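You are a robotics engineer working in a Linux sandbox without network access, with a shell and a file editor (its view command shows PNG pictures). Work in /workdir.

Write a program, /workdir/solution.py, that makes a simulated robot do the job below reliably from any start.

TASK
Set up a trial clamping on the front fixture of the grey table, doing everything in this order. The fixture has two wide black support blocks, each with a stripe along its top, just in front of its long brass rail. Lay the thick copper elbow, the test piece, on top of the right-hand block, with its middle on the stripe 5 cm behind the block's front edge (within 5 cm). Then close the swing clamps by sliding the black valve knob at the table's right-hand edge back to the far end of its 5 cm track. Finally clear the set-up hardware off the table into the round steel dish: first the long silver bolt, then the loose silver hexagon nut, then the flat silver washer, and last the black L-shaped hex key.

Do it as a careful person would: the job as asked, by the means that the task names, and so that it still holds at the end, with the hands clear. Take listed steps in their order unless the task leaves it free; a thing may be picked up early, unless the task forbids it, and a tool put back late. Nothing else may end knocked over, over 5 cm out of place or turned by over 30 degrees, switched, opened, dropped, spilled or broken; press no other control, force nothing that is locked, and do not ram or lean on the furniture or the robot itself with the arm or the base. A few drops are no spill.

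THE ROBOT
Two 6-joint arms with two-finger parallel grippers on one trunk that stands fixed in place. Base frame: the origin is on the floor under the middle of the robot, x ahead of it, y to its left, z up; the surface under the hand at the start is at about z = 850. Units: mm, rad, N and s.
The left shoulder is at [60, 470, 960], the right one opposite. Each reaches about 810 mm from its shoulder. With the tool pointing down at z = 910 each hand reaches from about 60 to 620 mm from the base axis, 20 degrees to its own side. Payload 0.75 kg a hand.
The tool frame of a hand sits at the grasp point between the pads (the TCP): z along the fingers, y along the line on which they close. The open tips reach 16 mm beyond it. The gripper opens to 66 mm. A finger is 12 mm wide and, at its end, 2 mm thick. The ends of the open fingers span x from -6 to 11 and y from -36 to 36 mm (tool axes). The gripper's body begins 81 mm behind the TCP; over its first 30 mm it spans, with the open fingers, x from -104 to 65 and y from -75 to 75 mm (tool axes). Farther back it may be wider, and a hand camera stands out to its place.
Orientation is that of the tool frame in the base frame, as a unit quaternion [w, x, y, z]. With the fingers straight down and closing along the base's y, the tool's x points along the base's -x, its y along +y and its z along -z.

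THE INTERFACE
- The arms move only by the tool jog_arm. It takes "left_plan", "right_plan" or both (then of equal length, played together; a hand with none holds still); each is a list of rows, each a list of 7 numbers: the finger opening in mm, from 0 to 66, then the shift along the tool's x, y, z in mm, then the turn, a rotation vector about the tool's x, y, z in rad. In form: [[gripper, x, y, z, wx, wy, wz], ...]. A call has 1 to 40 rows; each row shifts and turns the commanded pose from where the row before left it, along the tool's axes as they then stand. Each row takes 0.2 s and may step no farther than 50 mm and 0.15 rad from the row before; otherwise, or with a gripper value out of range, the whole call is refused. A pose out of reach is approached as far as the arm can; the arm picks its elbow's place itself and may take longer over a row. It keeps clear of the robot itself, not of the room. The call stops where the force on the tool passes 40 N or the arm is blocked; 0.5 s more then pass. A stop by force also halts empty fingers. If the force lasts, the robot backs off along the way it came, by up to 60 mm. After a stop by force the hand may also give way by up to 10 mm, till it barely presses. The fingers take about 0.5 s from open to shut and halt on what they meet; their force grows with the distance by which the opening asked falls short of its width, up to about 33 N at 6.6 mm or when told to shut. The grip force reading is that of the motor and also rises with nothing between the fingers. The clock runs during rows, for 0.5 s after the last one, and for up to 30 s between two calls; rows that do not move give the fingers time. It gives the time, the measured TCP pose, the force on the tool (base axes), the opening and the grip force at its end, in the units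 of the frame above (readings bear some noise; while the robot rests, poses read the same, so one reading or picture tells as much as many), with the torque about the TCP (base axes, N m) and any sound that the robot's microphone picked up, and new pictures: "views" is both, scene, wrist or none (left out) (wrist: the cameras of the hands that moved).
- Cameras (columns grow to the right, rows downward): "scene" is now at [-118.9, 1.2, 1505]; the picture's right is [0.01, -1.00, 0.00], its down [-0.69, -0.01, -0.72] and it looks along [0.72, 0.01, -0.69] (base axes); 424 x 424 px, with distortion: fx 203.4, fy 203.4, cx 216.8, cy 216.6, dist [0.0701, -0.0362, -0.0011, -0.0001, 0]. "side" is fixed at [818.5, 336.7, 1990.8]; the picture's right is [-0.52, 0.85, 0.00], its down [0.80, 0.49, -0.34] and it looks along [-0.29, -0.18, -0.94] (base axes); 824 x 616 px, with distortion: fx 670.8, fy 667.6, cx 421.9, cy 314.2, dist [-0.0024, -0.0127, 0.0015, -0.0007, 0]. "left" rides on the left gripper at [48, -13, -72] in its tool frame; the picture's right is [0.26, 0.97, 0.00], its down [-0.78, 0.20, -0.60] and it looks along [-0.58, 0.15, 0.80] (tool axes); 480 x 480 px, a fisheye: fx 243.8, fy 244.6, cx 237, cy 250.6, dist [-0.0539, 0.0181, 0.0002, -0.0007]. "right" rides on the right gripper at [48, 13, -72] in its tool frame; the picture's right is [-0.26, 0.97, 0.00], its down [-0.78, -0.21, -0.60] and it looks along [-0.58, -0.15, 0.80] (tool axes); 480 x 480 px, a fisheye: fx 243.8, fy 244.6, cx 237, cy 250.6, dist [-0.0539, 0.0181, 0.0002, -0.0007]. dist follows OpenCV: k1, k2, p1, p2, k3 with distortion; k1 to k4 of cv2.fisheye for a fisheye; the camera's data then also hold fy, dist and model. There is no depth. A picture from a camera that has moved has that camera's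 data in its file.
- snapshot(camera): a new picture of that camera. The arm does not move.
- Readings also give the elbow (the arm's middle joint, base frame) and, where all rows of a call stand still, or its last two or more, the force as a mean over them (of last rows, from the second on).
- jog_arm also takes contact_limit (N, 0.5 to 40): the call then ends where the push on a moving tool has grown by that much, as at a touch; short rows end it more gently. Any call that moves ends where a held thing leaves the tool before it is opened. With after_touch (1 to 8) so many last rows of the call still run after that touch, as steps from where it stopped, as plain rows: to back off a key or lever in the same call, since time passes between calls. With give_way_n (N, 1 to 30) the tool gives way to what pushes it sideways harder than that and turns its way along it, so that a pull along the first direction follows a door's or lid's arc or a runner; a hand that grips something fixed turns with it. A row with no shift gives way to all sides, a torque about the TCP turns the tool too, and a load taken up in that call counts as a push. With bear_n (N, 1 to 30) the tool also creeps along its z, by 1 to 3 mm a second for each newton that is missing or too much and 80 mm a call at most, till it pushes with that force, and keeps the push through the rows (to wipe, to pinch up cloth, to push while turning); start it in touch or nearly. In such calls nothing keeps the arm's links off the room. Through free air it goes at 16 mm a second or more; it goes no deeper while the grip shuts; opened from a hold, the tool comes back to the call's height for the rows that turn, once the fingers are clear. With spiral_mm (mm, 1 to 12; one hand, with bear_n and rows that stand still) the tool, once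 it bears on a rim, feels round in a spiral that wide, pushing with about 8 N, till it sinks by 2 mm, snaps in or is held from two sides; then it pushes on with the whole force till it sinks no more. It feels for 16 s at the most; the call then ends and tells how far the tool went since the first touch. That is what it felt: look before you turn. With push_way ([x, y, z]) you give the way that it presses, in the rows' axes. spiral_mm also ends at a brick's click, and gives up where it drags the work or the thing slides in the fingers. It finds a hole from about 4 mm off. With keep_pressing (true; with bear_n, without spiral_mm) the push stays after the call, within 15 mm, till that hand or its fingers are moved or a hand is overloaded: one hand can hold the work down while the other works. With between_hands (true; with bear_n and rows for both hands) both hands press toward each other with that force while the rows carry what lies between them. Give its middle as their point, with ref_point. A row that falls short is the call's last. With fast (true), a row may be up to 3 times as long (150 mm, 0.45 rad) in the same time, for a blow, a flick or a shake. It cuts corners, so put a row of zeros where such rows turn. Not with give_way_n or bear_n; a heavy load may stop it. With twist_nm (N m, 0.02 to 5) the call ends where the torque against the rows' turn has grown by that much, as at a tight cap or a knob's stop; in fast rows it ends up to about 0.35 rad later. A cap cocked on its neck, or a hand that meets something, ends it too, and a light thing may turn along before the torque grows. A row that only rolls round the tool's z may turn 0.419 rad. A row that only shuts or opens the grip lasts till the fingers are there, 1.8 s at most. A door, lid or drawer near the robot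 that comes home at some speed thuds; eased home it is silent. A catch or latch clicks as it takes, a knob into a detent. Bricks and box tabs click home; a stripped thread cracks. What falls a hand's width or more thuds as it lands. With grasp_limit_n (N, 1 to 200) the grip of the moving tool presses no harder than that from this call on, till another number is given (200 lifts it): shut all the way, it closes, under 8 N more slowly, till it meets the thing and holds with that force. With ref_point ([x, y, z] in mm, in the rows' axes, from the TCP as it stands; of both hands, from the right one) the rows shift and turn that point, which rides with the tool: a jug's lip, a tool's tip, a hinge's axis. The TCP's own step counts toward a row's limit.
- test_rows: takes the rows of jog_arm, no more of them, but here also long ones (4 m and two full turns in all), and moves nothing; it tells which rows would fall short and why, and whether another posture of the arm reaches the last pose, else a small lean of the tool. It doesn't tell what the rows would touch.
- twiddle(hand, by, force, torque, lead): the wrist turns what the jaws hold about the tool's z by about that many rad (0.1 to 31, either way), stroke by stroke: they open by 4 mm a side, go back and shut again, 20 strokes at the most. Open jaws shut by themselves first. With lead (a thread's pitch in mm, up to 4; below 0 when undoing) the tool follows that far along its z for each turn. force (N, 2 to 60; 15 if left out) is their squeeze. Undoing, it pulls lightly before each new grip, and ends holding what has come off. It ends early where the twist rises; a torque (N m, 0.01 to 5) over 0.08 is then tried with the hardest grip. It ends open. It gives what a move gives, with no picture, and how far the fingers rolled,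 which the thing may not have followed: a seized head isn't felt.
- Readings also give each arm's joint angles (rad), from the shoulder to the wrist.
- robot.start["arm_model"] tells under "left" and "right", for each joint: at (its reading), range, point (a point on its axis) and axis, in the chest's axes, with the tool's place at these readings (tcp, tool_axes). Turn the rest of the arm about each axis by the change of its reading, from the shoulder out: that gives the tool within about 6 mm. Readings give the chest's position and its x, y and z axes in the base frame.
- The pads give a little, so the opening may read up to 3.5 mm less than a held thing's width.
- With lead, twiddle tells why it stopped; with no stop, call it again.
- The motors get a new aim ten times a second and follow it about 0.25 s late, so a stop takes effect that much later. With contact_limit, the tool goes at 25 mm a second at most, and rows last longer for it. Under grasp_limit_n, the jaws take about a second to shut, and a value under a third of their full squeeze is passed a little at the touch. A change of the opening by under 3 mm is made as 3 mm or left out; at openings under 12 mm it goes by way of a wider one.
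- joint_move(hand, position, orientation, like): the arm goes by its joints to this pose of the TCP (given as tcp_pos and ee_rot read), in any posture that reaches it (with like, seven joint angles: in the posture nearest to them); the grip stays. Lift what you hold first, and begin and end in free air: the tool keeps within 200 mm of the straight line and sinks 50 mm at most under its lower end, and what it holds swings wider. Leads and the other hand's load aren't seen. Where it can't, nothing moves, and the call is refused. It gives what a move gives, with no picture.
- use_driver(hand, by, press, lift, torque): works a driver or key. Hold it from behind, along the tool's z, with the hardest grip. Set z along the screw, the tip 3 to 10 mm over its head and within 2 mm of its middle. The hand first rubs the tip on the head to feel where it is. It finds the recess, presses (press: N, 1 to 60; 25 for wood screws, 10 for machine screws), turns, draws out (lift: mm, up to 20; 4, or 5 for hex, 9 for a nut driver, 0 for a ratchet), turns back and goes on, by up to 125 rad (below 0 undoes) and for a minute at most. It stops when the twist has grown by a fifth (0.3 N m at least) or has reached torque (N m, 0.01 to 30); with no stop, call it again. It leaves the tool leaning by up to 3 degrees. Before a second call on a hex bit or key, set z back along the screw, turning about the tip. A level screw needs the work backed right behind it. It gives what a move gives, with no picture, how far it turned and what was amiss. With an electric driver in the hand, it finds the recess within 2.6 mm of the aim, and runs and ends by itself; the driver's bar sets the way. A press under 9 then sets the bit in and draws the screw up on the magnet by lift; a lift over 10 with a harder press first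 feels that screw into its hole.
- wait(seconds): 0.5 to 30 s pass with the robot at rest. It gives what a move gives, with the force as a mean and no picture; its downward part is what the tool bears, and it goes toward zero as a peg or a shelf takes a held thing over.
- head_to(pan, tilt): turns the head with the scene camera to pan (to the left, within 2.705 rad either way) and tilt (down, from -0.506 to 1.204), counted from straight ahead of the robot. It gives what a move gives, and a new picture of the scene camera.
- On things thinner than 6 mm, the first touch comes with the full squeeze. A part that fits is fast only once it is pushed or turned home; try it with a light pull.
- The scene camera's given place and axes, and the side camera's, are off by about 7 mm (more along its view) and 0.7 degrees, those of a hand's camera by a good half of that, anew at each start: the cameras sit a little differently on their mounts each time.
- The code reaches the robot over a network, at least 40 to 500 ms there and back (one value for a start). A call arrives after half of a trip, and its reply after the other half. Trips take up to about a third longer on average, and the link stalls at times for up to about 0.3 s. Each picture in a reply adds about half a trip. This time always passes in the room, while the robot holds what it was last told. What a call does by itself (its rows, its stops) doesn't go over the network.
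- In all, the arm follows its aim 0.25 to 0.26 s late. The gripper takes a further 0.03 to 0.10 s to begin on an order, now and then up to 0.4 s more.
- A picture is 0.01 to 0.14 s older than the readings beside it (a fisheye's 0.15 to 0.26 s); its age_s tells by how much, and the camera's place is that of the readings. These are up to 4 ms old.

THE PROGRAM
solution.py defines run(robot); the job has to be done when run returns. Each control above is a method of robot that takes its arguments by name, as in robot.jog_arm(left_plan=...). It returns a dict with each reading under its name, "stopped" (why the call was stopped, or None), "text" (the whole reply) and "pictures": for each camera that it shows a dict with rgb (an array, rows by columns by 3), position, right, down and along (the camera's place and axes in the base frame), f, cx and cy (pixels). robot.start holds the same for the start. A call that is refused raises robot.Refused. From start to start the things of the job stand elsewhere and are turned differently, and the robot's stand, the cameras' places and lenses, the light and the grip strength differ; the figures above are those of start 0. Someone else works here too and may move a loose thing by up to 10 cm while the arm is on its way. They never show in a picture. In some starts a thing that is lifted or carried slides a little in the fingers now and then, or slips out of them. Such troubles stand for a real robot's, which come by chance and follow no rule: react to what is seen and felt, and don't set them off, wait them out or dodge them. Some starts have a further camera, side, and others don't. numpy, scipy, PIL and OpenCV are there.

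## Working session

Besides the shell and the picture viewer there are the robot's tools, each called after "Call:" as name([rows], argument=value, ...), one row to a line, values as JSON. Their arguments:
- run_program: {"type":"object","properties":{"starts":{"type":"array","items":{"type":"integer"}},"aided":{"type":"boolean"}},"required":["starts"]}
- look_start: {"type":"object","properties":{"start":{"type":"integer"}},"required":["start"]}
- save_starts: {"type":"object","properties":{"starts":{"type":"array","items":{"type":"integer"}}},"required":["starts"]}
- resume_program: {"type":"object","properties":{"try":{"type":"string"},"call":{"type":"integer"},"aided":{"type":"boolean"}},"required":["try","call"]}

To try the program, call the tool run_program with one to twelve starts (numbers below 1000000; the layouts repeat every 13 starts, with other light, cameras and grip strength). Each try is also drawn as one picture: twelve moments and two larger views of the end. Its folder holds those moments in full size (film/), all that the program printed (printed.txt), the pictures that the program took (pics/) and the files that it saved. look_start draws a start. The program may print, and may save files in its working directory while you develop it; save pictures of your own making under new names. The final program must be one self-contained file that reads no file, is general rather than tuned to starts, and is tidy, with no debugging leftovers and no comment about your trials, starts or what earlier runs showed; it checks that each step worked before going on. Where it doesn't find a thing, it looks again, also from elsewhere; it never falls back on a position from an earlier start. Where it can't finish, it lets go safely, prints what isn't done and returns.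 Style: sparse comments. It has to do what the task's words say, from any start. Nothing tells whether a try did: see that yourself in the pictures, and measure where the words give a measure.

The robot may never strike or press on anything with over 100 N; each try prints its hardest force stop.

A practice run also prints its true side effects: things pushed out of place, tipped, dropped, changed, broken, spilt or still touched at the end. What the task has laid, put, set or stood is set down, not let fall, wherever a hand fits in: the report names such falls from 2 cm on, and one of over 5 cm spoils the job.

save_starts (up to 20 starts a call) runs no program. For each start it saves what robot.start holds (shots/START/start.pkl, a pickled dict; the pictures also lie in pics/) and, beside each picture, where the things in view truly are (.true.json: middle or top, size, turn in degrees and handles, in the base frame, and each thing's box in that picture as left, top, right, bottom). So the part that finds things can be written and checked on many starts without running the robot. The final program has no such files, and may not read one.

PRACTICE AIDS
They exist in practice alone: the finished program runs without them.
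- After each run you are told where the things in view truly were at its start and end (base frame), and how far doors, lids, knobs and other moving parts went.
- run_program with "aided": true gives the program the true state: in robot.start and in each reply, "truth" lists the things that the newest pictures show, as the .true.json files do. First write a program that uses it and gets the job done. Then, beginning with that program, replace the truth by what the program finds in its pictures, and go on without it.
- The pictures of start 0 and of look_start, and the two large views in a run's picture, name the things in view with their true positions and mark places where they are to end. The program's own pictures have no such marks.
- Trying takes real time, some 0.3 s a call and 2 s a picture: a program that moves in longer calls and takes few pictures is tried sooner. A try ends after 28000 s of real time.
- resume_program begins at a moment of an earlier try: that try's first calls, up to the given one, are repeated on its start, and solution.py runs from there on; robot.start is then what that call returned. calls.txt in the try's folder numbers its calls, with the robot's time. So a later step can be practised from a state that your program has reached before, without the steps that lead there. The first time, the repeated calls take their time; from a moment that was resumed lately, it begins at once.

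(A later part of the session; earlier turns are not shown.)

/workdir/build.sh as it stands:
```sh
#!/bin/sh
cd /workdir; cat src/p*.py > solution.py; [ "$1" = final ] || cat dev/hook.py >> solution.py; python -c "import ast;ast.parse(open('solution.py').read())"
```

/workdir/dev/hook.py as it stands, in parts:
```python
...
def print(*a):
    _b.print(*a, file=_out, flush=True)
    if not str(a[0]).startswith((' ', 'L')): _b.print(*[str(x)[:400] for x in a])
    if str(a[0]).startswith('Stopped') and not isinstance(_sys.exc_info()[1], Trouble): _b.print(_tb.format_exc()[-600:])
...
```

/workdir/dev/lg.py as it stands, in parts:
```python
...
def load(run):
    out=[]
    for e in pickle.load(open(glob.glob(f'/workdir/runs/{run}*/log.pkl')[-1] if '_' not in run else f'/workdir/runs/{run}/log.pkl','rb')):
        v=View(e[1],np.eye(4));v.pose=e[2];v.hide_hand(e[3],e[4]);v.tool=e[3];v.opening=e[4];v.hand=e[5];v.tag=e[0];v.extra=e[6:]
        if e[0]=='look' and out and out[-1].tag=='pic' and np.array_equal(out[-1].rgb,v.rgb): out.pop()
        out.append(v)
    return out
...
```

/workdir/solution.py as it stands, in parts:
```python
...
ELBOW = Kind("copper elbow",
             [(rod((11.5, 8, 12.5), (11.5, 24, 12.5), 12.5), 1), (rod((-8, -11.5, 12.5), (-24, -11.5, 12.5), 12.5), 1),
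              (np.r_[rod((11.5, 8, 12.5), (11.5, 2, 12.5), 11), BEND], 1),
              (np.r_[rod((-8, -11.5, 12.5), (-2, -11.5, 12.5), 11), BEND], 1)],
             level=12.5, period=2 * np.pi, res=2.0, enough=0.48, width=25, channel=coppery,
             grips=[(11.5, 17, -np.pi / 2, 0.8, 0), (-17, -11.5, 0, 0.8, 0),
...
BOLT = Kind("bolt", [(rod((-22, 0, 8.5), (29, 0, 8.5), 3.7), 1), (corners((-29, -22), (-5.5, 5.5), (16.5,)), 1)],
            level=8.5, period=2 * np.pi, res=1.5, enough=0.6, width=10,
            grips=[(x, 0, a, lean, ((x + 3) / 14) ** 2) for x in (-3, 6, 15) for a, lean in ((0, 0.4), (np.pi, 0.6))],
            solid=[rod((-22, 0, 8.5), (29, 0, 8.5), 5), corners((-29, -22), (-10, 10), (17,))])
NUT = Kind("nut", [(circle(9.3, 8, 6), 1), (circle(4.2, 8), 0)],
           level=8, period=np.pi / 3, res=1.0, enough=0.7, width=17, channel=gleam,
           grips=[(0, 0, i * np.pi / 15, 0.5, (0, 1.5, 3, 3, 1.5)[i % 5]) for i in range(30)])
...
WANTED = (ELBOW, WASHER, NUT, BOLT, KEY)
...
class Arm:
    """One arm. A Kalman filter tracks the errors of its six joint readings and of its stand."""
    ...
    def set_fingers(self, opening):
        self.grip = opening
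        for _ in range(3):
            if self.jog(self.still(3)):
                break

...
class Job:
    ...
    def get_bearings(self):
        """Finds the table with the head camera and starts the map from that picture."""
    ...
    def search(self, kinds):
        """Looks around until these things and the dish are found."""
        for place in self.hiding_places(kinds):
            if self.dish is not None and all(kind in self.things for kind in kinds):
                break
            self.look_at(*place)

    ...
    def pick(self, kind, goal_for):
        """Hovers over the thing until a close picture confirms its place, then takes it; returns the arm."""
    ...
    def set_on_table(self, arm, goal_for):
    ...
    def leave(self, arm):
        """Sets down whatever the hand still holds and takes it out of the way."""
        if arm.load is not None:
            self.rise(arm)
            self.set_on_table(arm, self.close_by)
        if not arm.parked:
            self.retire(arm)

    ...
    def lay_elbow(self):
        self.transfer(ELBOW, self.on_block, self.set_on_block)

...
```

```bash
cd /workdir && for f in runs/0{09,1?}_*/dev.txt; do grep -B4 "slipped out" $f | grep -E "feel|shut|slipped|stop" | cut -c1-150 | sed "s|^|${f:5:11} |"; done; python - <<'E'
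import glob,re,numpy as np
for name in ('bolt','washer','hex key','nut'):
    R=[]
    for f in glob.glob('runs/01[3-9]_*/dev.txt'):
        t=open(f).read()
        for m in re.finditer(r' plan %s [^\n]*\n(?:L[^\n]*\n)+(?:  stop[^\n]*\n)*  feel (\S+) [^\n]*lean (\d+)[^\n]*\n  shut (\S+) at \[(.*?)\]'%name,t):
            R.append((float(m[1]),int(m[2]),float(m[3]),float(m[4].split()[2])))
    R=np.array(R);print(name,len(R));print(np.percentile(R,[0,10,50,90,100],axis=0).round(1).T)
E
```

```text
013_start22   shut 22.2 at [173.1 576.7  18.2]
013_start22 The washer: it slipped out of the fingers. Trying again.
013_start26   feel 0.6 [-0.5 -0.7 -0.6] at [ 50.8 488.3  16.2] lean 6 | -11.1 -5.5 -2.2 0.5 0.6 0.6 | F 6 5 5 12 10
013_start26   shut 22.3 at [ 50.2 487.9  15.7]
013_start26 The washer: it slipped out of the fingers. Trying again.
015_start35   feel -1.7 [ 1.8 -0.4  1.7] at [116.7  93.9  16.7] lean 6 | -25.3 -19.4 -11.9 -7.3 -4.8 -1.7 -1.6 -1.5 -1.7 | F 7 3 6 6 5 13 18 6
015_start35   shut 8.4 at [118.8  93.5  18.2]
015_start35 The bolt: it slipped out of the fingers. Trying again.
015_start42 The washer: it slipped out of the fingers. Trying again.
017_start34   feel -2.9 [0.7 0.4 2.9] at [126.6 536.4  16.2] lean 11 | -11.1 -5.1 -3.0 -2.8 -2.7 -2.9 | F 6 -2 16 18 4
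017_start34   shut 22.3 at [128.4 536.3  18.9]
017_start34 The washer: it slipped out of the fingers. Trying again.
017_start48   feel -0.6 [-0.2 -0.6  0.6] at [116.7  93.1  16.2] lean 6 | -27.1 -19.0 -12.1 -5.6 -4.5 -0.6 -0.6 -0.5 -0.6 | F 6 6 6 -0 13 16 23 6
017_start48   shut 8.4 at [118.1  92.4  17. ]
017_start48 The bolt: it slipped out of the fingers. Trying again.
017_start48   feel -1.5 [ 0.  -0.1  1.5] at [141.8  96.4  16.2] lean 6 | -25.9 -18.5 -12.2 -5.7 -2.6 -1.5 -1.5 -1.5 | F 7 6 6 6 9 14 6
017_start48   shut 8.4 at [142.3  96.8  17.7]
017_start48 The bolt: it slipped out of the fingers. Trying again.
018_start53   feel -1.3 [1.4 0.9 1.3] at [184.3 388.6  16.2] lean 6 | -11.7 -7.9 -1.8 -1.4 -1.3 -1.3 | F 0 6 5 13 5
018_start53   shut 22.4 at [186.2 389.8  17.6]
018_start53 The washer: it slipped out of the fingers. Trying again.
018_start54   feel -3.4 [-0.1 -0.6  3.4] at [112.1 104.1  16.2] lean 6 | -28.1 -17.4 -10.1 -3.4 -3.4 -3.4 -3.4 | F 6 6 9 18 20 9
018_start54   shut 8.4 at [108.6 105.8  19.6]
018_start54 The bolt: it slipped out of the fingers. Trying again.
018_start54   feel -0.2 [ 1.8 -1.2  0.2] at [238.6 474.   16.7] lean 6 | -14.5 -2.1 -0.2 -0.1 -0.1 -0.2 | F 5 -0 1 16 4
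018_start54   shut 22.4 at [240.1 472.8  16.7]
018_start54 The washer: it slipped out of the fingers. Trying again.
bolt 48
[[-4.5 -2.3 -1.2 -0.3  0.3]
 [ 0.   0.   6.  17.  34. ]
 [ 8.2  8.3  8.4  8.6  8.6]
 [16.2 16.8 18.  19.7 22.1]]
washer 50
[[-5.6 -2.1 -0.8  0.1  7. ]
 [ 0.   0.   6.  11.  17. ]
 [ 0.  22.2 22.4 22.8 23. ]
 [ 9.2 15.9 17.2 18.4 21.6]]
hex key 46
[[-2.6 -1.8 -0.5  1.1  7. ]
 [ 0.   0.   6.  17.  23. ]
 [ 0.   4.6  4.8  4.9  5. ]
 [ 9.3 15.3 17.  18.9 20.4]]
nut 44
[[-2.9 -2.2 -1.2 -0.5  1.7]
 [ 0.   0.   6.  11.  23. ]
 [15.1 15.3 15.4 16.4 17.7]
 [14.7 16.5 17.7 18.9 19.9]]
```

```bash
cd /workdir && cat > dev/t_drop.py <<'E'

def _run(robot):
    job = Job(robot); job.get_bearings(); job.search(WANTED)
    limit = [230, 310, 350, 385, 405, 425][int(abs(robot.start['right_tcp_pos'][1] * 10 + robot.start['left_tcp_pos'][0] * 10)) % 6]
    f = Arm.follow; state = []
    def follow(s, path, *a, **k):
        if s.load is not None and s.load.thing.kind is ELBOW and not state and path[-1][0, 3] > 400:
            state.append(1)
            n = next((i for i, p in enumerate(path) if (p @ s.load.held)[0, 3] > limit), len(path) - 1)
            f(s, path[:n + 1]); print('Test: letting go at', (s.pose @ s.load.held)[:3, 3])
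            l = s.load; s.load = None; s.set_fingers(45.); s.set_fingers(0.); s.load = l
            path = path[n:]
        return f(s, path, *a, **k)
    Arm.follow = follow
    try:
        job.lay_elbow()
        arm = job.pick(NUT, job.between_arms)
        job.set_on_table(arm, job.between_arms); print('Test: relayed to', job.last_seen[NUT], job.things.get(NUT) and job.things[NUT].xy)
        arm = job.pick(BOLT, job.in_dish)
    except Trouble as t:
        print('Stopped', t)
    for arm in job.arms: job.leave(arm)
E
./build.sh; cat dev/t_drop.py >> solution.py
```

```text
(no output)
```

Call:
run_program(starts=[0,1,3,5,7,10], aided=true)

```text
start 0: the program ran to its end; ended at 253 s after 63 calls; force stops 0; side effects: elbow was dropped, not set down; copper elbow was let fall 9 cm into its place; picture: runs/019_start0/film.png
truly, at the start (base frame, mm): copper elbow middle [339.0, 358.0, 862.0], turned 177.0 degrees; front fixture top [745.0, 355.0, 940.0], turned -90.0 degrees; clamp slide valve middle [599.0, -248.0, 884.0], slid to 0.0 (shut 0.0, open 50.0); bolt middle [333.0, -216.0, 859.0], turned -52.0 degrees; screw dish middle [406.0, 55.0, 871.0], turned 6.0 degrees; nut middle [483.0, -70.0, 854.0], turned 89.0 degrees; washer middle [344.0, 180.0, 851.0], turned 143.0 degrees; hex key middle [429.0, 214.0, 852.0], turned -163.0 degrees; screw middle [388.0, 71.0, 867.0], turned 22.0 degrees; screw middle [390.0, 53.0, 867.0], turned 14.0 degrees; screw middle [393.0, 36.0, 867.0], turned 6.0 degrees; screw middle [424.0, 75.0, 867.0], turned 26.0 degrees; screw middle [425.0, 57.0, 867.0], turned 18.0 degrees; screw middle [428.0, 39.0, 867.0], turned 10.0 degrees
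truly, at the end (base frame, mm): copper elbow middle [662.0, 346.0, 874.0], turned 0.0 degrees; front fixture top [745.0, 355.0, 940.0], turned -90.0 degrees; clamp slide valve middle [599.0, -248.0, 884.0], slid to 0.0 (shut 0.0, open 50.0); bolt middle [333.0, -216.0, 859.0], turned -52.0 degrees; screw dish middle [406.0, 55.0, 871.0], turned 6.0 degrees; nut middle [483.0, -70.0, 854.0], turned 89.0 degrees; washer middle [344.0, 180.0, 851.0], turned 143.0 degrees; hex key middle [429.0, 214.0, 852.0], turned -163.0 degrees; marker pen middle [423.0, 706.0, 859.0], turned -90.0 degrees
truly, parts that move: clamp slide valve slides from 0 (shut) to 50 (open) mm: 0 at the start, 0 to 0 on the way, 0 at the end; front inner swing clamp turns from -3 (shut) to 78 (open) degrees: 78 at the start, 78 to 78 on the way, 78 at the end; front outer swing clamp turns from -3 (shut) to 78 (open) degrees: 78 at the start, 78 to 78 on the way, 78 at the end
Test: letting go at [393.8 558.9 115. ]
The copper elbow: it slipped out of the fingers. Trying again.
Stopped the copper elbow was not found

start 1: the program ran to its end; ended at 336 s after 130 calls; force stops 0; side effects: none; picture: runs/019_start1/film.png
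truly, at the start (base frame, mm): copper elbow middle [520.0, 299.0, 862.0], turned 154.0 degrees; front fixture top [745.0, 405.0, 940.0], turned -90.0 degrees; clamp slide valve middle [599.0, -198.0, 884.0], slid to 0.0 (shut 0.0, open 50.0); bolt middle [364.0, -125.0, 859.0], turned 78.0 degrees; screw dish middle [477.0, -43.0, 871.0], turned 3.0 degrees; nut middle [539.0, -191.0, 854.0], turned -133.0 degrees; washer middle [481.0, 129.0, 851.0], turned -71.0 degrees; hex key middle [527.0, 109.0, 852.0], turned 79.0 degrees; screw middle [463.0, -62.0, 867.0], turned 3.0 degrees; screw middle [461.0, -44.0, 867.0], turned 11.0 degrees; screw middle [460.0, -26.0, 867.0], turned 19.0 degrees; screw middle [499.0, -60.0, 867.0], turned 7.0 degrees; screw middle [497.0, -42.0, 867.0], turned 15.0 degrees; screw middle [496.0, -24.0, 867.0], turned 23.0 degrees
truly, at the end (base frame, mm): copper elbow middle [739.0, 296.0, 952.0], turned -15.0 degrees; front fixture top [745.0, 405.0, 940.0], turned -90.0 degrees; clamp slide valve middle [599.0, -198.0, 884.0], slid to 0.0 (shut 0.0, open 50.0); bolt middle [375.0, -104.0, 859.0], turned 73.0 degrees; screw dish middle [477.0, -43.0, 871.0], turned 3.0 degrees; nut middle [349.0, -4.0, 854.0], turned -121.0 degrees; washer middle [481.0, 129.0, 851.0], turned -71.0 degrees; hex key middle [527.0, 109.0, 852.0], turned 79.0 degrees
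truly, parts that move: clamp slide valve slides from 0 (shut) to 50 (open) mm: 0 at the start, 0 to 0 on the way, 0 at the end; front inner swing clamp turns from -3 (shut) to 78 (open) degrees: 78 at the start, 78 to 78 on the way, 78 at the end; front outer swing clamp turns from -3 (shut) to 78 (open) degrees: 78 at the start, 78 to 78 on the way, 78 at the end; drive cabinet fan turns from 0 (shut) to 360 (open) degrees: -0 at the start, -0 to -0 on the way, -0 at the end
Test: letting go at [385.8 549.7 123.6]
The copper elbow: it slipped out of the fingers. Trying again.
Test: relayed to [ 50. 250.   0.] [ 51.2 251.5]

start 3: the program ran to its end; ended at 245 s after 117 calls; force stops 0; side effects: none; picture: runs/019_start3/film.png
truly, at the start (base frame, mm): copper elbow middle [392.0, 839.0, 862.0], turned 71.0 degrees; front fixture top [645.0, 855.0, 940.0], turned -90.0 degrees; clamp slide valve middle [499.0, 252.0, 884.0], slid to 0.0 (shut 0.0, open 50.0); bolt middle [301.0, 336.0, 859.0], turned 81.0 degrees; screw dish middle [258.0, 551.0, 871.0], turned 177.0 degrees; nut middle [391.0, 371.0, 854.0], turned -120.0 degrees; washer middle [377.0, 747.0, 851.0], turned -116.0 degrees; hex key middle [301.0, 718.0, 852.0], turned 104.0 degrees; screw middle [273.0, 532.0, 867.0], turned -167.0 degrees; screw middle [274.0, 550.0, 867.0], turned -175.0 degrees; screw middle [238.0, 534.0, 867.0], turned -163.0 degrees; screw middle [274.0, 568.0, 867.0], turned 177.0 degrees; screw middle [238.0, 552.0, 867.0], turned -171.0 degrees; screw middle [238.0, 570.0, 867.0], turned -179.0 degrees
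truly, at the end (base frame, mm): copper elbow middle [648.0, 746.0, 953.0], turned 134.0 degrees; front fixture top [645.0, 855.0, 940.0], turned -90.0 degrees; clamp slide valve middle [499.0, 252.0, 884.0], slid to 0.0 (shut 0.0, open 50.0); bolt middle [297.0, 347.0, 859.0], turned 89.0 degrees; screw dish middle [258.0, 551.0, 871.0], turned 177.0 degrees; nut middle [251.0, 243.0, 854.0], turned -150.0 degrees; washer middle [377.0, 747.0, 851.0], turned -116.0 degrees; hex key middle [301.0, 718.0, 852.0], turned 104.0 degrees; screw middle [238.0, 570.0, 867.0], turned -179.0 degrees
truly, parts that move: clamp slide valve slides from 0 (shut) to 50 (open) mm: 0 at the start, 0 to 0 on the way, 0 at the end; front inner swing clamp turns from -3 (shut) to 78 (open) degrees: 78 at the start, 78 to 78 on the way, 78 at the end; front outer swing clamp turns from -3 (shut) to 78 (open) degrees: 78 at the start, 78 to 78 on the way, 78 at the end; drive cabinet fan turns from 0 (shut) to 360 (open) degrees: -0 at the start, -0 to -0 on the way, -0 at the end
Test: letting go at [236.1 629.7  63.6]
The copper elbow: it slipped out of the fingers. Trying again.
Test: relayed to [50. 50.  0.] [52.7 46.7]

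start 5: the program ran to its end; ended at 75 s after 26 calls; force stops 0; side effects: none; picture: runs/019_start5/film.png
truly, at the start (base frame, mm): copper elbow middle [411.0, 312.0, 862.0], turned 70.0 degrees; front fixture top [745.0, 355.0, 940.0], turned -90.0 degrees; clamp slide valve middle [599.0, -248.0, 884.0], slid to 0.0 (shut 0.0, open 50.0); bolt middle [407.0, -250.0, 859.0], turned -66.0 degrees; screw dish middle [484.0, -40.0, 871.0], turned 173.0 degrees; nut middle [395.0, -162.0, 854.0], turned -162.0 degrees; washer middle [421.0, 100.0, 851.0], turned 104.0 degrees; hex key middle [346.0, 114.0, 852.0], turned 168.0 degrees; screw middle [462.0, -56.0, 867.0], turned -167.0 degrees; screw middle [465.0, -38.0, 867.0], turned -175.0 degrees; screw middle [466.0, -20.0, 867.0], turned 177.0 degrees; screw middle [498.0, -60.0, 867.0], turned -171.0 degrees; screw middle [500.0, -42.0, 867.0], turned -179.0 degrees; screw middle [501.0, -24.0, 867.0], turned 173.0 degrees
truly, at the end (base frame, mm): copper elbow middle [742.0, 246.0, 952.0], turned 9.0 degrees; front fixture top [745.0, 355.0, 940.0], turned -90.0 degrees; clamp slide valve middle [599.0, -248.0, 884.0], slid to 0.0 (shut 0.0, open 50.0); bolt middle [407.0, -250.0, 859.0], turned -66.0 degrees; screw dish middle [484.0, -40.0, 871.0], turned 173.0 degrees; nut middle [395.0, -162.0, 854.0], turned -162.0 degrees; washer middle [421.0, 100.0, 851.0], turned 104.0 degrees; hex key middle [346.0, 114.0, 852.0], turned 168.0 degrees; marker pen middle [423.0, 655.0, 859.0], turned -90.0 degrees
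truly, parts that move: clamp slide valve slides from 0 (shut) to 50 (open) mm: 0 at the start, 0 to 0 on the way, 0 at the end; front inner swing clamp turns from -3 (shut) to 78 (open) degrees: 78 at the start, 78 to 78 on the way, 78 at the end; front outer swing clamp turns from -3 (shut) to 78 (open) degrees: 78 at the start, 78 to 78 on the way, 78 at the end
Test: letting go at [447.1 547.2 127.8]
The copper elbow: it slipped out of the fingers. Trying again.
Stopped no hand can take the copper elbow

start 7: the program ran to its end; ended at 230 s after 60 calls; force stops 0; side effects: elbow was dropped, not set down; copper elbow was let fall 8 cm into its place; picture: runs/019_start7/film.png
truly, at the start (base frame, mm): copper elbow middle [466.0, 332.0, 862.0], turned -9.0 degrees; front fixture top [745.0, 455.0, 940.0], turned -90.0 degrees; clamp slide valve middle [599.0, -148.0, 884.0], slid to 0.0 (shut 0.0, open 50.0); bolt middle [474.0, -92.0, 859.0], turned -180.0 degrees; screw dish middle [436.0, 31.0, 871.0], turned 99.0 degrees; nut middle [483.0, -186.0, 854.0], turned 74.0 degrees; washer middle [396.0, 144.0, 851.0], turned 93.0 degrees; hex key middle [398.0, 218.0, 852.0], turned 128.0 degrees; screw middle [421.0, 12.0, 867.0], turned 115.0 degrees; screw middle [415.0, 47.0, 867.0], turned 119.0 degrees; screw middle [439.0, 15.0, 867.0], turned 107.0 degrees; screw middle [433.0, 50.0, 867.0], turned 111.0 degrees; screw middle [450.0, 54.0, 867.0], turned 103.0 degrees; screw middle [456.0, 19.0, 867.0], turned 99.0 degrees
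truly, at the end (base frame, mm): copper elbow middle [668.0, 195.0, 870.0], turned 51.0 degrees; front fixture top [745.0, 455.0, 940.0], turned -90.0 degrees; clamp slide valve middle [599.0, -148.0, 884.0], slid to 0.0 (shut 0.0, open 50.0); bolt middle [474.0, -92.0, 859.0], turned -180.0 degrees; screw dish middle [436.0, 31.0, 871.0], turned 99.0 degrees; nut middle [483.0, -186.0, 854.0], turned 74.0 degrees; washer middle [396.0, 144.0, 851.0], turned 93.0 degrees; hex key middle [398.0, 218.0, 852.0], turned 128.0 degrees; marker pen middle [423.0, 687.0, 859.0], turned -90.0 degrees
truly, parts that move: clamp slide valve slides from 0 (shut) to 50 (open) mm: 0 at the start, 0 to 0 on the way, 0 at the end; front inner swing clamp turns from -3 (shut) to 78 (open) degrees: 78 at the start, 78 to 78 on the way, 78 at the end; front outer swing clamp turns from -3 (shut) to 78 (open) degrees: 78 at the start, 78 to 78 on the way, 78 at the end
Test: letting go at [427.5 547.2 121.5]
The copper elbow: it slipped out of the fingers. Trying again.
Stopped the copper elbow was not found

start 10: the program ran to its end; ended at 257 s after 114 calls; force stops 0; side effects: none; picture: runs/019_start10/film.png
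truly, at the start (base frame, mm): copper elbow middle [404.0, -145.0, 862.0], turned -73.0 degrees; front fixture top [745.0, -45.0, 940.0], turned -90.0 degrees; clamp slide valve middle [599.0, -648.0, 884.0], slid to 0.0 (shut 0.0, open 50.0); bolt middle [355.0, -652.0, 859.0], turned -162.0 degrees; screw dish middle [390.0, -427.0, 871.0], turned -90.0 degrees; nut middle [422.0, -526.0, 854.0], turned 89.0 degrees; washer middle [548.0, -290.0, 851.0], turned 163.0 degrees; hex key middle [455.0, -258.0, 852.0], turned -84.0 degrees; screw middle [372.0, -448.0, 867.0], turned -86.0 degrees; screw middle [390.0, -447.0, 867.0], turned -78.0 degrees; screw middle [372.0, -412.0, 867.0], turned -90.0 degrees; screw middle [408.0, -447.0, 867.0], turned -70.0 degrees; screw middle [390.0, -411.0, 867.0], turned -82.0 degrees; screw middle [408.0, -411.0, 867.0], turned -74.0 degrees; marker pen middle [423.0, 235.0, 859.0], turned -90.0 degrees
truly, at the end (base frame, mm): copper elbow middle [741.0, -149.0, 953.0], turned 177.0 degrees; front fixture top [745.0, -45.0, 940.0], turned -90.0 degrees; clamp slide valve middle [599.0, -648.0, 884.0], slid to 0.0 (shut 0.0, open 50.0); bolt middle [350.0, -655.0, 859.0], turned -167.0 degrees; screw dish middle [390.0, -427.0, 871.0], turned -90.0 degrees; nut middle [373.0, -6.0, 854.0], turned 150.0 degrees; washer middle [548.0, -290.0, 851.0], turned 163.0 degrees; hex key middle [455.0, -258.0, 852.0], turned -84.0 degrees; screw middle [372.0, -448.0, 867.0], turned -86.0 degrees; screw middle [390.0, -447.0, 867.0], turned -78.0 degrees; screw middle [408.0, -447.0, 867.0], turned -70.0 degrees; screw middle [372.0, -412.0, 867.0], turned -90.0 degrees; screw middle [390.0, -411.0, 867.0], turned -82.0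 degrees; screw middle [408.0, -411.0, 867.0], turned -74.0 degrees
truly, parts that move: clamp slide valve slides from 0 (shut) to 50 (open) mm: 0 at the start, 0 to 0 on the way, 0 at the end; front inner swing clamp turns from -3 (shut) to 78 (open) degrees: 78 at the start, 78 to 78 on the way, 78 at the end; front outer swing clamp turns from -3 (shut) to 78 (open) degrees: 78 at the start, 78 to 78 on the way, 78 at the end
Test: letting go at [314.6 557.2  96.3]
The copper elbow: it slipped out of the fingers. Trying again.
Test: relayed to [ 75. 700.   0.] [ 76.2 699.2]
```

```bash
cd /workdir && ls && cat build.sh && wc -l src/*.py && cat src/p8_job.py
```

```text
build.sh
dev
dev.txt
pics
runs
shots
solution.py
src
src_v1
src_v4
start0
v
#!/bin/sh
cd /workdir; cat src/p*.py > solution.py; [ "$1" = final ] || cat dev/hook.py >> solution.py; python -c "import ast;ast.parse(open('solution.py').read())"
  106 src/p1_geom.py
   96 src/p2_view.py
  118 src/p3_map.py
  128 src/p4_table.py
  211 src/p5_things.py
  237 src/p6_arm.py
  158 src/p7_plan.py
  521 src/p8_job.py
 1575 total


# ---------------------------------------------------------------- the job

ELBOW_SPOT = np.array([BLOCK[0, 0] + 44, BLOCK[1].mean() - 17])
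FLOORS = {0.0: (-10, 312, -10, 1215), PLATE_HEIGHT: (325, 580, 235, 1000), BLOCK_HEIGHT: (*BLOCK[0], *BLOCK[1])}
FREE_PLACES = corners(np.arange(50, 250, 25.0), np.arange(50, 860, 25.0))
DISH_GRID = Grid.around((0, 0), 64, 1.0, FLOOR_HEIGHT + 3)


def around(xy, reach, floor=0.0):
    x0, x1, y0, y1 = FLOORS[floor]
    return max(xy[0] - reach, x0), min(xy[0] + reach, x1), max(xy[1] - reach, y0), min(xy[1] + reach, y1)


def cheapest(options):
    return min(options, key=lambda option: option[0])


class Job:
    def __init__(self, robot):
        self.robot = robot
        self.arms = [Arm(robot, "left"), Arm(robot, "right")]
        self.map = TableMap()
        self.things, self.last_seen, self.fell_at, self.done = {}, {}, {}, set()
        self.dish, self.dish_blur, self.dish_slid = None, 9.0, 0.0
        self.brass, self.contents, self.kept_free = np.zeros(DISH_GRID.pts.shape[:2], bool), [], []
        self.tolerance = 11.0

    # ------------------------------------------------ seeing

    def get_bearings(self):
        """Finds the table with the head camera and starts the map from that picture."""
        for arm in self.arms:
            arm.park()
        level, pic = frame(-TABLE_HEIGHT * Z), self.robot.start["pictures"]["scene"]
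        table, fit = find_table(View(pic, level))
        for extra, other_pan in zip((0, 0.2, -0.2, 0.1, -0.1, 0.3, -0.3), (0, 0.6, -0.6, 1.1, -1.1, 0.3, -0.3)):
            x, y = apply(table, [(150, 420, 0)])[0, :2] - pic["position"][:2]
            pan = np.arctan2(y, x) + extra if fit > 0.4 else other_pan
            pic = self.robot.head_to(pan=float(pan), tilt=0.8)["pictures"]["scene"]
            table, fit = find_table(View(pic, level))
            base = np.linalg.inv(table) @ level
            view = View(pic, base)
            for arm in self.arms:
                arm.base = base
                for link in arm.links():
                    view.cover(view.free, link, 1)
            if fit > 0.4 and settle_on_screws(view) >= 4:
                self.notice_dish(view)
                self.map.add(view, self.bare(view))
                return
        raise Trouble("the table was not found")

    def bare(self, view, floor=0.0, but=None):
        """Mask of the pixels in which nothing known stands on that floor or hides a thing of this kind."""
        free, level = view.free.copy(), floor + (but.level if but else 0)
        bodies = [body for body in FIXED if body[:, 2].max() > floor]
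        if self.dish is not None:
            rim, foot = (DISH_RIM + 1, 58) if but else (DISH_RIM + 3, 68)
            bodies.append(np.r_[circle(rim, DISH_HEIGHT, 20), circle(foot, 0, 20)] + np.r_[self.dish, 0])
        for body in bodies:
            view.cover(free, np.c_[body[:, :2], np.maximum(body[:, 2], min(level, body[:, 2].max()))], 1)
        for thing in self.things.values():
            for part in thing.parts() if thing.kind is not but else ():
                view.cover(free, part, 2)
        return free

    def locate_by_map(self, arm, view, spread):
        guess = view.pose.copy()
        for turn in [np.zeros(3)] + [s * axis for axis in (Z, X, Y) for s in (2, -2)]:
            view.pose = frame(guess[:3, 3], rot(turn * np.sqrt(np.diag(spread)[3:])) @ guess[:3, :3])
            fit, info = self.map.align(view, self.bare, spread * (1 + turn @ turn))
            off = twist(guess, view.pose)
            if fit > 0.4 and off @ np.linalg.solve(spread + np.diag([4] * 3 + [1e-4] * 3), off) < 50:
                arm.correct(view.pose, info)
                return True
        return False

    @staticmethod
    def locate_by_block(arm, view):
        shift, fit = find_block(view)
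        if fit > 0.3:
            arm.correct(shifted(view.pose, -shift), np.diag([0.5] * 3 + [0] * 3))
        return fit > 0.3

    def look(self, arm, floor=0.0):
        """Locates the hand by its latest picture and brings the things on that floor up to date."""
        spread, view = arm.camera_spread(), arm.view()
        on_block = floor == BLOCK_HEIGHT
        view.sure = self.locate_by_block(arm, view) if on_block else self.locate_by_map(arm, view, spread)
        view.pose = arm.camera()
        if view.sure and not on_block:
            view.shows_dish = self.notice_dish(view)
        if view.sure or floor > 0:
            held = {a.load.thing.kind for a in self.arms if a.load is not None}
            for kind in (ELBOW,) if floor > 0 else (PEN, *WANTED):
                if kind not in self.done | held:
                    self.notice(view, kind, floor)
        if view.sure and not on_block:
            self.map.add(view, self.bare(view))
        return view

    def notice_dish(self, view):
        xy, fit, known = self.dish, 0.0, self.dish is not None
        if known:
            shown = view.flat((circle(DISH_RIM, DISH_HEIGHT) + np.r_[xy, 0])[None])[1].mean()
            if shown < 0.3 or view.footprint(np.r_[xy, 0]) > max(2.2, self.dish_blur):
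                return False
            xy, fit = find_dish(view, around(xy, 14))
        if fit < 0.3:
            wide = find_dish(view, around(self.dish, 130) if known else (20, 280, 20, 1100))
            xy, fit = max((xy, fit), wide, key=lambda found: found[1])
        if fit < 0.2:
            return False
        blur_mm = view.footprint(np.r_[xy, 0])
        if not known or np.linalg.norm(xy - self.dish) > 6 or blur_mm < 1.2 * self.dish_blur:
            self.dish, self.dish_blur = xy, blur_mm
            if blur_mm < 1.6:
                brass, seen = brass_on_floor(view, xy, DISH_GRID)
                self.brass[seen] = brass[seen]
        return True

    def notice(self, view, kind, floor):
        """Confirms or drops the known place of a thing, and looks for it while that place is in doubt."""
        known, free = self.things.get(kind), self.bare(view, floor, but=kind)
        if (known is not None and known.floor == floor and view.footprint(known.pose[:3, 3]) < max(1.3, known.blur_mm)
                and view.flat(np.concatenate(known.parts())[None], None, free)[1].mean() > 0.8):
            again = refine(view, known, free)
            if again.score < 0.85 * kind.enough:
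                self.forget(kind)
            elif again.blur_mm < 1.3 * known.blur_mm or np.linalg.norm(again.xy - known.xy) > 4:
                self.things[kind] = again
        known, height = self.things.get(kind), view.eye[2] - floor
        x0, x1, y0, y1 = area = around(view.eye[:2] + 0.5 * height * view.pose[:2, 2], max(1.1 * height, 140), floor)
        if min(x1 - x0, y1 - y0) > 40 and (known is None or known.score < kind.enough + 0.15):
            found = spot(view, kind, area, free, floor)
            if found is not None and found.blur_mm < 1.9 and found.score > (kind.enough if known is None else
                                                                           known.score + 0.05):
                self.things[kind] = found

    def forget(self, kind):
        if kind in self.things:
            self.last_seen[kind] = self.things.pop(kind).pose[:3, 3]

    def look_at(self, target, distance, heading=0.0, arms=None):
        """Looks at a place with the hand that does it most easily; returns the view, if there is one."""
        room = self.room()
        options = [(cost + 0.8 * arm.parked, arm, pose) for arm in arms or self.arms
                   for cost, pose in viewpoints(arm, np.array(target, float), distance, heading, room)]
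        if not options:
            return None
        _, arm, pose = cheapest(options)
        if arm.load is None:
            arm.grip = 66.0
        self.travel(arm, pose, picture=True)
        return self.look(arm, target[2])

    def hiding_places(self, kinds):
        """Where to look next, as arguments for look_at."""
        lost = [kind for kind in kinds if kind in self.last_seen and kind not in self.things]
        for kind, heading in itertools.product(lost, (0, 1.3, -1.3)):
            yield self.last_seen[kind], 220, heading
        for y in (90, 280, 470, 660, 850):
            yield (130, y, 0), 260, 0
        if ELBOW in lost:
            yield (*ELBOW_SPOT, BLOCK_HEIGHT), 180, 0
            for y in (450, 560, 680):
                yield (370, y, PLATE_HEIGHT), 230, 0
        for a in np.arange(5) * 0.4 * np.pi if self.dish is not None else ():
            yield (*self.dish + 100 * rz(a)[:2, 0], 0), 200, a + np.pi
        for (x, heading), y in itertools.product(((200, 0.9), (60, -0.9)), range(60, 1150, 170)):
            yield (x, y, 0), 230, heading

    def search(self, kinds):
        """Looks around until these things and the dish are found."""
        for place in self.hiding_places(kinds):
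            if self.dish is not None and all(kind in self.things for kind in kinds):
                break
            self.look_at(*place)

    # ------------------------------------------------ moving

    def room(self, but=None):
        bodies = [circle(7, 3, 8) + head * [1, 1, 0] for head in SCREW_HEADS] + FIXED
        bodies += [circle(95, 170) + arm.place * [1, 1, 0] for arm in self.arms]
        bodies += [part for thing in self.things.values() if thing.kind is not but for part in thing.parts()]
        bodies.sort(key=lambda pts: pts[:, 2].max())
        if self.dish is not None:
            n, blobs = cv2.connectedComponents(self.brass.astype(np.uint8))
            screws = [DISH_GRID.pts[blobs == i] + 4 * Z for i in range(1, n) if (blobs == i).sum() > 5]
            kept = self.kept_free if KEY in self.things and but is not KEY else []
            bodies += [pts + np.r_[self.dish, 0] for pts in DISH_STEPS + kept + screws + self.contents]
        return Room(bodies)

    def travel(self, arm, goal, picture=False):
        for other in self.arms:
            if other is not arm and not other.parked:
                self.retire(other)
        room = self.room()
        for _ in range(6):
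            path = route(arm, goal, room)
            if path is None:
                ready = arm.pose_at(np.array([(arm.q[0] + arm.joints(goal)[0]) / 2, 0.15, 1.5, 0, 1.2, 0]))
                path = route(arm, ready, room)
                if path is None:
                    break
                arm.follow(path)
            elif arm.follow(path, picture):
                return
        raise Mishap("the %s hand found no free way" % arm.name)

    def rise(self, arm):
        """Lifts the hand straight up, clear of what is under it."""
        pts = apply(arm.pose, near_points(arm))
        lift = max(self.room().heights[Room.cells(pts)].max() + 25, CARRY_HEIGHT) - pts[:, 2].min()
        if lift > 5:
            arm.move(shifted(arm.pose, lift * Z))

    def retire(self, arm):
        """Takes the empty hand up and back to its own side."""
        self.rise(arm)
        for _ in range(4):
            path = route(arm, arm.base @ arm.rest, self.room())
            if path is None:
                break
            if arm.follow(path):
                arm.parked = True
                return
        arm.follow(line(arm.pose, shifted(arm.pose, 90 * Z - 40 * arm.pose[:3, 2]), 20))
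        arm.park()

    # ------------------------------------------------ picking and placing

    def plan(self, thing, goal_for):
        """The best (cost, arm, load, opening, pose of the thing when set down)."""
        room = self.room(but=thing.kind)
        options = [(cost + (0.5 if arm.parked else 0.1 * abs(arm.joints(pose)[5] - arm.q[5])), arm, pose, opening)
                   for arm in self.arms for cost, pose, opening in grasps(arm, thing, room)]
        goal, best = goal_for(thing, room), (np.inf, None, None, None, None)
        for cost, arm, pose, opening in sorted(options, key=lambda option: option[0]):
            if cost + goal.costs.min() < best[0] - 0.15:
                load = Load(thing, np.linalg.inv(pose) @ thing.pose)
                more, _, lie = put_down(arm, load, room, goal)
                best = cheapest([best, (cost + more, arm, load, opening, lie)])
        return best

    def pick(self, kind, goal_for):
        """Hovers over the thing until a close picture confirms its place, then takes it; returns the arm."""
        load = None
        for attempt in range(7):
            self.search([kind])
            if kind not in self.things:
                raise Missing("the %s was not found" % kind.name)
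            thing = self.things[kind]
            if load is None or not thing.near(load.thing):
                _, arm, load, opening, _ = self.plan(thing, goal_for)
                if arm is None:
                    _, arm, load, opening, _ = self.plan(thing, self.between_arms)
                if self.clearance(thing) < (25 if arm is None else -2) and self.slide_dish(thing):
                    load = None
                    continue
                if arm is None:
                    raise Trouble("no hand can take the %s" % kind.name)
            thing.blur_mm, arm.grip = 9.0, 66.0
            self.travel(arm, above(thing.pose @ np.linalg.inv(load.held), thing.floor), picture=True)
            sure = self.look(arm, thing.floor).sure
            seen = self.things.get(kind)
            if seen is thing and not (sure and attempt > 1 and thing.score > kind.enough + 0.1):
                self.forget(kind)
            elif seen is not None and seen.near(thing):
                self.grasp(arm, Load(seen, load.held), opening)
                return arm
        raise Trouble("the %s could not be made out from close by" % kind.name)

    def clearance(self, thing):
        """Level distance of a thing from the rim of the dish."""
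        if self.dish is None:
            return np.inf
        return np.linalg.norm(apply(thing.pose, thing.foot)[:, :2] - self.dish, axis=1).min() - DISH_RIM

    def slide_dish(self, thing):
        """Slides the dish a little away from a thing that has come to lie under its rim, if that can be done."""
        far = min(28.0, 40 - self.dish_slid)
        room, middle, options = self.room(), np.r_[self.dish, DISH_HEIGHT - 9], []
        c = corners(np.arange(12) * np.pi / 6, np.arange(6) * 0.1)
        R = pointing(c[:, 0], c[:, 1])
        for arm, turn in itertools.product(self.arms, (0, 0.4, -0.4, 0.8, -0.8)):
            way = rz(np.arctan2(*(self.dish - thing.xy)[::-1]) + turn) @ X
            rim = circle(DISH_RIM + 4, n=72) + far * way
            rim = rim[np.linalg.norm(rim, axis=1) > DISH_RIM + 6] + middle
            if far > 8 and room.heights[Room.cells(rim)].max() < 4 and (middle + far * way)[:2].min() > 35:
                start, end = (frame(middle + r * way - 16 * R[..., 2], R) for r in (45, DISH_RIM - 9 + far))
                cost = np.max([arm.strain(poses) for poses in (start, shifted(start, 25 * Z), end)], 0)
                cost += c[:, 1] ** 2 + turn ** 2 + np.where(room.gap(apply(end, HAND_POINTS), 5) < 10, np.inf, 0)
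                options.append((cost.min(), arm, start[cost.argmin()], end[cost.argmin()], way))
        cost, arm, start, end, way = cheapest(options + [(np.inf,) * 5])
        if cost == np.inf:
            return False
        arm.grip = 0.0
        self.travel(arm, shifted(start, 25 * Z), picture=True)
        self.look(arm)
        arm.steer(start)
        self.dish, self.dish_blur, self.dish_slid = self.dish + far * way[:2], 9.0, self.dish_slid + far
        arm.move(end, 4)
        arm.move(shifted(end, -12 * way), 6)
        self.rise(arm)
        self.look_at((*thing.xy, 0), 220, np.arctan2(way[1], way[0]))
        return True

    def grasp(self, arm, load, opening):
        kind, pose = load.thing.kind, load.thing.pose @ np.linalg.inv(load.held)
        self.forget(kind)
        arm.grip = opening
        arm.steer(shifted(pose, (kind.height + 10) * Z))
        stop = arm.feel(pose, -Z, 15)
        if stop is not None and stop < -7:
            raise Mishap("the fingers met something on their way down")
        arm.set_fingers(0.0)
        if not max(kind.width - 5, 1.2) < arm.opening < kind.width + 4:
            arm.set_fingers(opening)
            raise Mishap("the fingers missed it")
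        arm.load = load
        arm.move(above(pose, load.thing.floor), 10)

    def placing(self, arm, goal_for):
        """Tool pose and pose of the thing to set the load down; out of reach, it is left for the other hand."""
        room = self.room()
        _, pose, lie = put_down(arm, arm.load, room, goal_for(arm.load.thing, room))
        if pose is None:
            self.set_on_table(arm, self.between_arms)
            raise Mishap("it has to be taken anew")
        return pose, lie

    @staticmethod
    def lower(arm, pose):
        """Lowers the load until the hand feels the ground; returns how far under the pose that is."""
        arm.steer(shifted(pose, 24 * Z))
        stop = arm.feel(pose, -Z, 18)
        return np.inf if stop is None else stop

    @staticmethod
    def release(arm, pose, floor):
        arm.load = None
        arm.set_fingers(min(arm.opening + 1 + NARROW_SPARE, 66.0))
        arm.move(above(pose, floor), 10, picture=True)

    def close_by(self, thing, room):
        hand = next(arm for arm in self.arms if arm.load is not None).pose[:2, 3]
        return Goal(thing, room, FREE_PLACES, 0.0, np.linalg.norm(FREE_PLACES - hand, axis=1) / 100)

    def between_arms(self, thing, room):
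        far = np.max([np.linalg.norm(FREE_PLACES - arm.place[:2], axis=1) for arm in self.arms], 0)
        return Goal(thing, room, FREE_PLACES, 0.0, far / 30)

    def set_on_table(self, arm, goal_for):
        kind, room = arm.load.thing.kind, self.room()
        _, pose, lie = put_down(arm, arm.load, room, goal_for(arm.load.thing, room))
        if pose is None:
            raise Trouble("there is no free place for the %s" % kind.name)
        self.travel(arm, above(pose, 0), picture=True)
        self.look(arm)
        self.lower(arm, pose)
        self.last_seen[kind] = lie[:3, 3]
        self.release(arm, pose, 0)
        self.look(arm)

    def transfer(self, kind, goal_for, set_down):
        for _ in range(10):
            try:
                for arm in self.arms:
                    if not arm.parked:
                        self.rise(arm)
                set_down(next((arm for arm in self.arms if arm.load is not None), None) or self.pick(kind, goal_for))
                self.done.add(kind)
                return
            except Mishap as mishap:
                print("The %s: %s. Trying again." % (kind.name, mishap))
                if isinstance(mishap, Slip):
                    x, y = next(arm for arm in self.arms if not arm.parked).pose[:2, 3]
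                    floor = 0 if x < 325 else BLOCK_HEIGHT if x > BLOCK[0, 0] - 20 else PLATE_HEIGHT
                    self.last_seen[kind] = self.fell_at[kind] = np.array([x, y, floor])
        raise Trouble("the %s could not be brought to its place" % kind.name)

    def leave(self, arm):
        """Sets down whatever the hand still holds and takes it out of the way."""
        if arm.load is not None:
            self.rise(arm)
            self.set_on_table(arm, self.close_by)
        if not arm.parked:
            self.retire(arm)

    # ------------------------------------------------ the steps

    def lay_elbow(self):
        self.transfer(ELBOW, self.on_block, self.set_on_block)

    @staticmethod
    def on_block(thing, room):
        short = np.arange(0.0, 13, 3)
        return Goal(thing, room, ELBOW_SPOT - short[:, None] * [1, 0], BLOCK_HEIGHT, (short / 10) ** 2)

    def set_on_block(self, arm):
        pose, lie = self.placing(arm, self.on_block)
        self.travel(arm, above(pose, BLOCK_HEIGHT), picture=True)
        self.look(arm, BLOCK_HEIGHT)
        if self.lower(arm, pose) == np.inf:
            raise Mishap("the hand did not feel the block")
        self.release(arm, pose, BLOCK_HEIGHT)
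        self.last_seen[ELBOW] = lie[:3, 3]
        self.search([ELBOW])
        laid = self.things.get(ELBOW)
        if laid is None or gap(laid.pose, lie)[0] > 30:
            raise Mishap("it does not lie where it should")
        rear = apply(laid.pose, laid.foot)[:, 0].max()
        askew = max(gap(laid.pose, lie)[0], rear - PAD_FRONT + 14) > self.tolerance
        if askew and self.plan(laid, self.on_block)[1] is not None:
            self.tolerance += 3
            raise Mishap("it lies a little off")

    def close_clamps(self):
        c, room = corners(np.arange(-4, 5) * 0.15, np.arange(0.45, 0.9, 0.1)), self.room()
        R = pointing(c[:, 0], c[:, 1])
        touch = frame(KNOB_FACE - 16 * R[..., 2] + 2.5 * R[..., 0], R)
        over, before, end = (shifted(touch, d) for d in ((-18, 0, 45), -18 * X, KNOB_TRAVEL * X))
        options = []
        for arm in self.arms:
            cost = (np.max([arm.strain(poses) for poses in (over, before, shifted(end, 8 * X))], 0)
                    + c[:, 0] ** 2 + (c[:, 1] - 0.6) ** 2 + room.crowding(before, fingers(0), 21))
            options.append((cost.min(), arm, cost.argmin()))
        cost, arm, i = cheapest(options)
        if cost == np.inf:
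            raise Trouble("the valve knob is out of reach")
        near_end, ends_felt = None, 0
        for heading in (0, 0, 0.4, -0.4, 0.2, -0.2):
            try:
                self.rise(arm)
                view = self.look_at((240, 65, 0), 210, heading, [arm])
                travel, fit = find_knob(view) if view and view.sure else (0, 0)
                if fit < 0.4:
                    continue
                if near_end is None:
                    near_end = travel if travel < 9 else 0.0
                if ends_felt and travel - near_end > KNOB_TRAVEL - 1.8 * ends_felt:
                    return
                arm.grip = 0.0
                self.travel(arm, over[i])
                arm.steer(before[i])
                arm.move(shifted(end[i], -20 * X), 4)
                stop = arm.feel(end[i], X, 12, 1.5)
                ends_felt += stop is not None and stop > -9
                arm.move(shifted(arm.pose, -15 * X), 8)
            except Mishap as mishap:
                print("The valve knob: %s. Trying again." % mishap)
        raise Trouble("the valve knob did not reach the end of its track")

    def clear(self, kind):
        if not self.kept_free and KEY in self.things:
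            lie = self.plan(self.things[KEY], self.in_dish)[4]
            if lie is not None:
                self.kept_free = self.things[KEY].parts(shifted(lie, -np.r_[self.dish, 0]))
        try:
            self.transfer(kind, self.in_dish, self.set_in_dish)
        except Missing:
            if kind not in self.fell_at or np.linalg.norm(self.fell_at[kind][:2] - self.dish) > DISH_RIM + 20:
                raise
            print("The %s slipped over the dish and is not on the table; taking it to be in the dish." % kind.name)
            self.done.add(kind)

    def in_dish(self, thing, room):
        if self.dish is None:
            raise Trouble("the dish was not found")
        places = corners(*[np.arange(-54, 55, 3.0)] * 2)
        return Goal(thing, room, places[np.linalg.norm(places, axis=1) < DISH_FLOOR - 8] + self.dish, FLOOR_HEIGHT)

    def set_in_dish(self, arm):
        thing, hover = arm.load.thing, None
        for heading in (0, 1, -1, 0, 2, -2):
            pose, lie = self.placing(arm, self.in_dish)
            if hover is not None and gap(pose, hover)[0] < 50:
                break
            self.travel(arm, above(pose, FLOOR_HEIGHT), picture=True)
            self.dish_blur, hover = 9.0, pose
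            if not self.look(arm).shows_dish:
                view = self.look_at((*self.dish, 0), 200, heading, [arm])
                hover = pose if view and view.shows_dish else None
        else:
            raise Trouble("the dish was not found")
        self.travel(arm, above(pose, FLOOR_HEIGHT))
        tips = apply(pose, fingers(arm.opening))[:, 2].min() - FLOOR_HEIGHT
        if not -19 < self.lower(arm, pose) < 10 + tips:
            raise Mishap("the hand did not feel the floor of the dish")
        self.release(arm, pose, FLOOR_HEIGHT)
        self.look(arm)
        lie = shifted(lie, -np.r_[self.dish, 0])
        if np.linalg.norm(lie[:2, 3]) > DISH_RIM:
            self.last_seen[thing.kind] = np.r_[lie[:2, 3] + self.dish, 0]
            raise Mishap("the dish is no longer under it")
        self.contents += thing.parts(lie)


def run(robot):
    job = Job(robot)
    steps = [("lay the copper elbow on the block", job.lay_elbow), ("close the swing clamps", job.close_clamps)]
    steps += [("put the %s into the dish" % kind.name, lambda kind=kind: job.clear(kind))
              for kind in (BOLT, NUT, WASHER, KEY)]
    try:
        job.get_bearings()
        job.search(WANTED)
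        while steps:
            steps[0][1]()
            steps.pop(0)
    except Exception as trouble:
        print("Stopped: %s. Not done: %s." % (trouble, "; ".join(name for name, _ in steps)))
    for arm in sorted(job.arms, key=lambda arm: arm.load is None):
        for _ in range(3):
            try:
                job.leave(arm)
                break
            except (Trouble, robot.Refused) as trouble:
                print("The %s hand is not clear yet: %s." % (arm.name, trouble))
```

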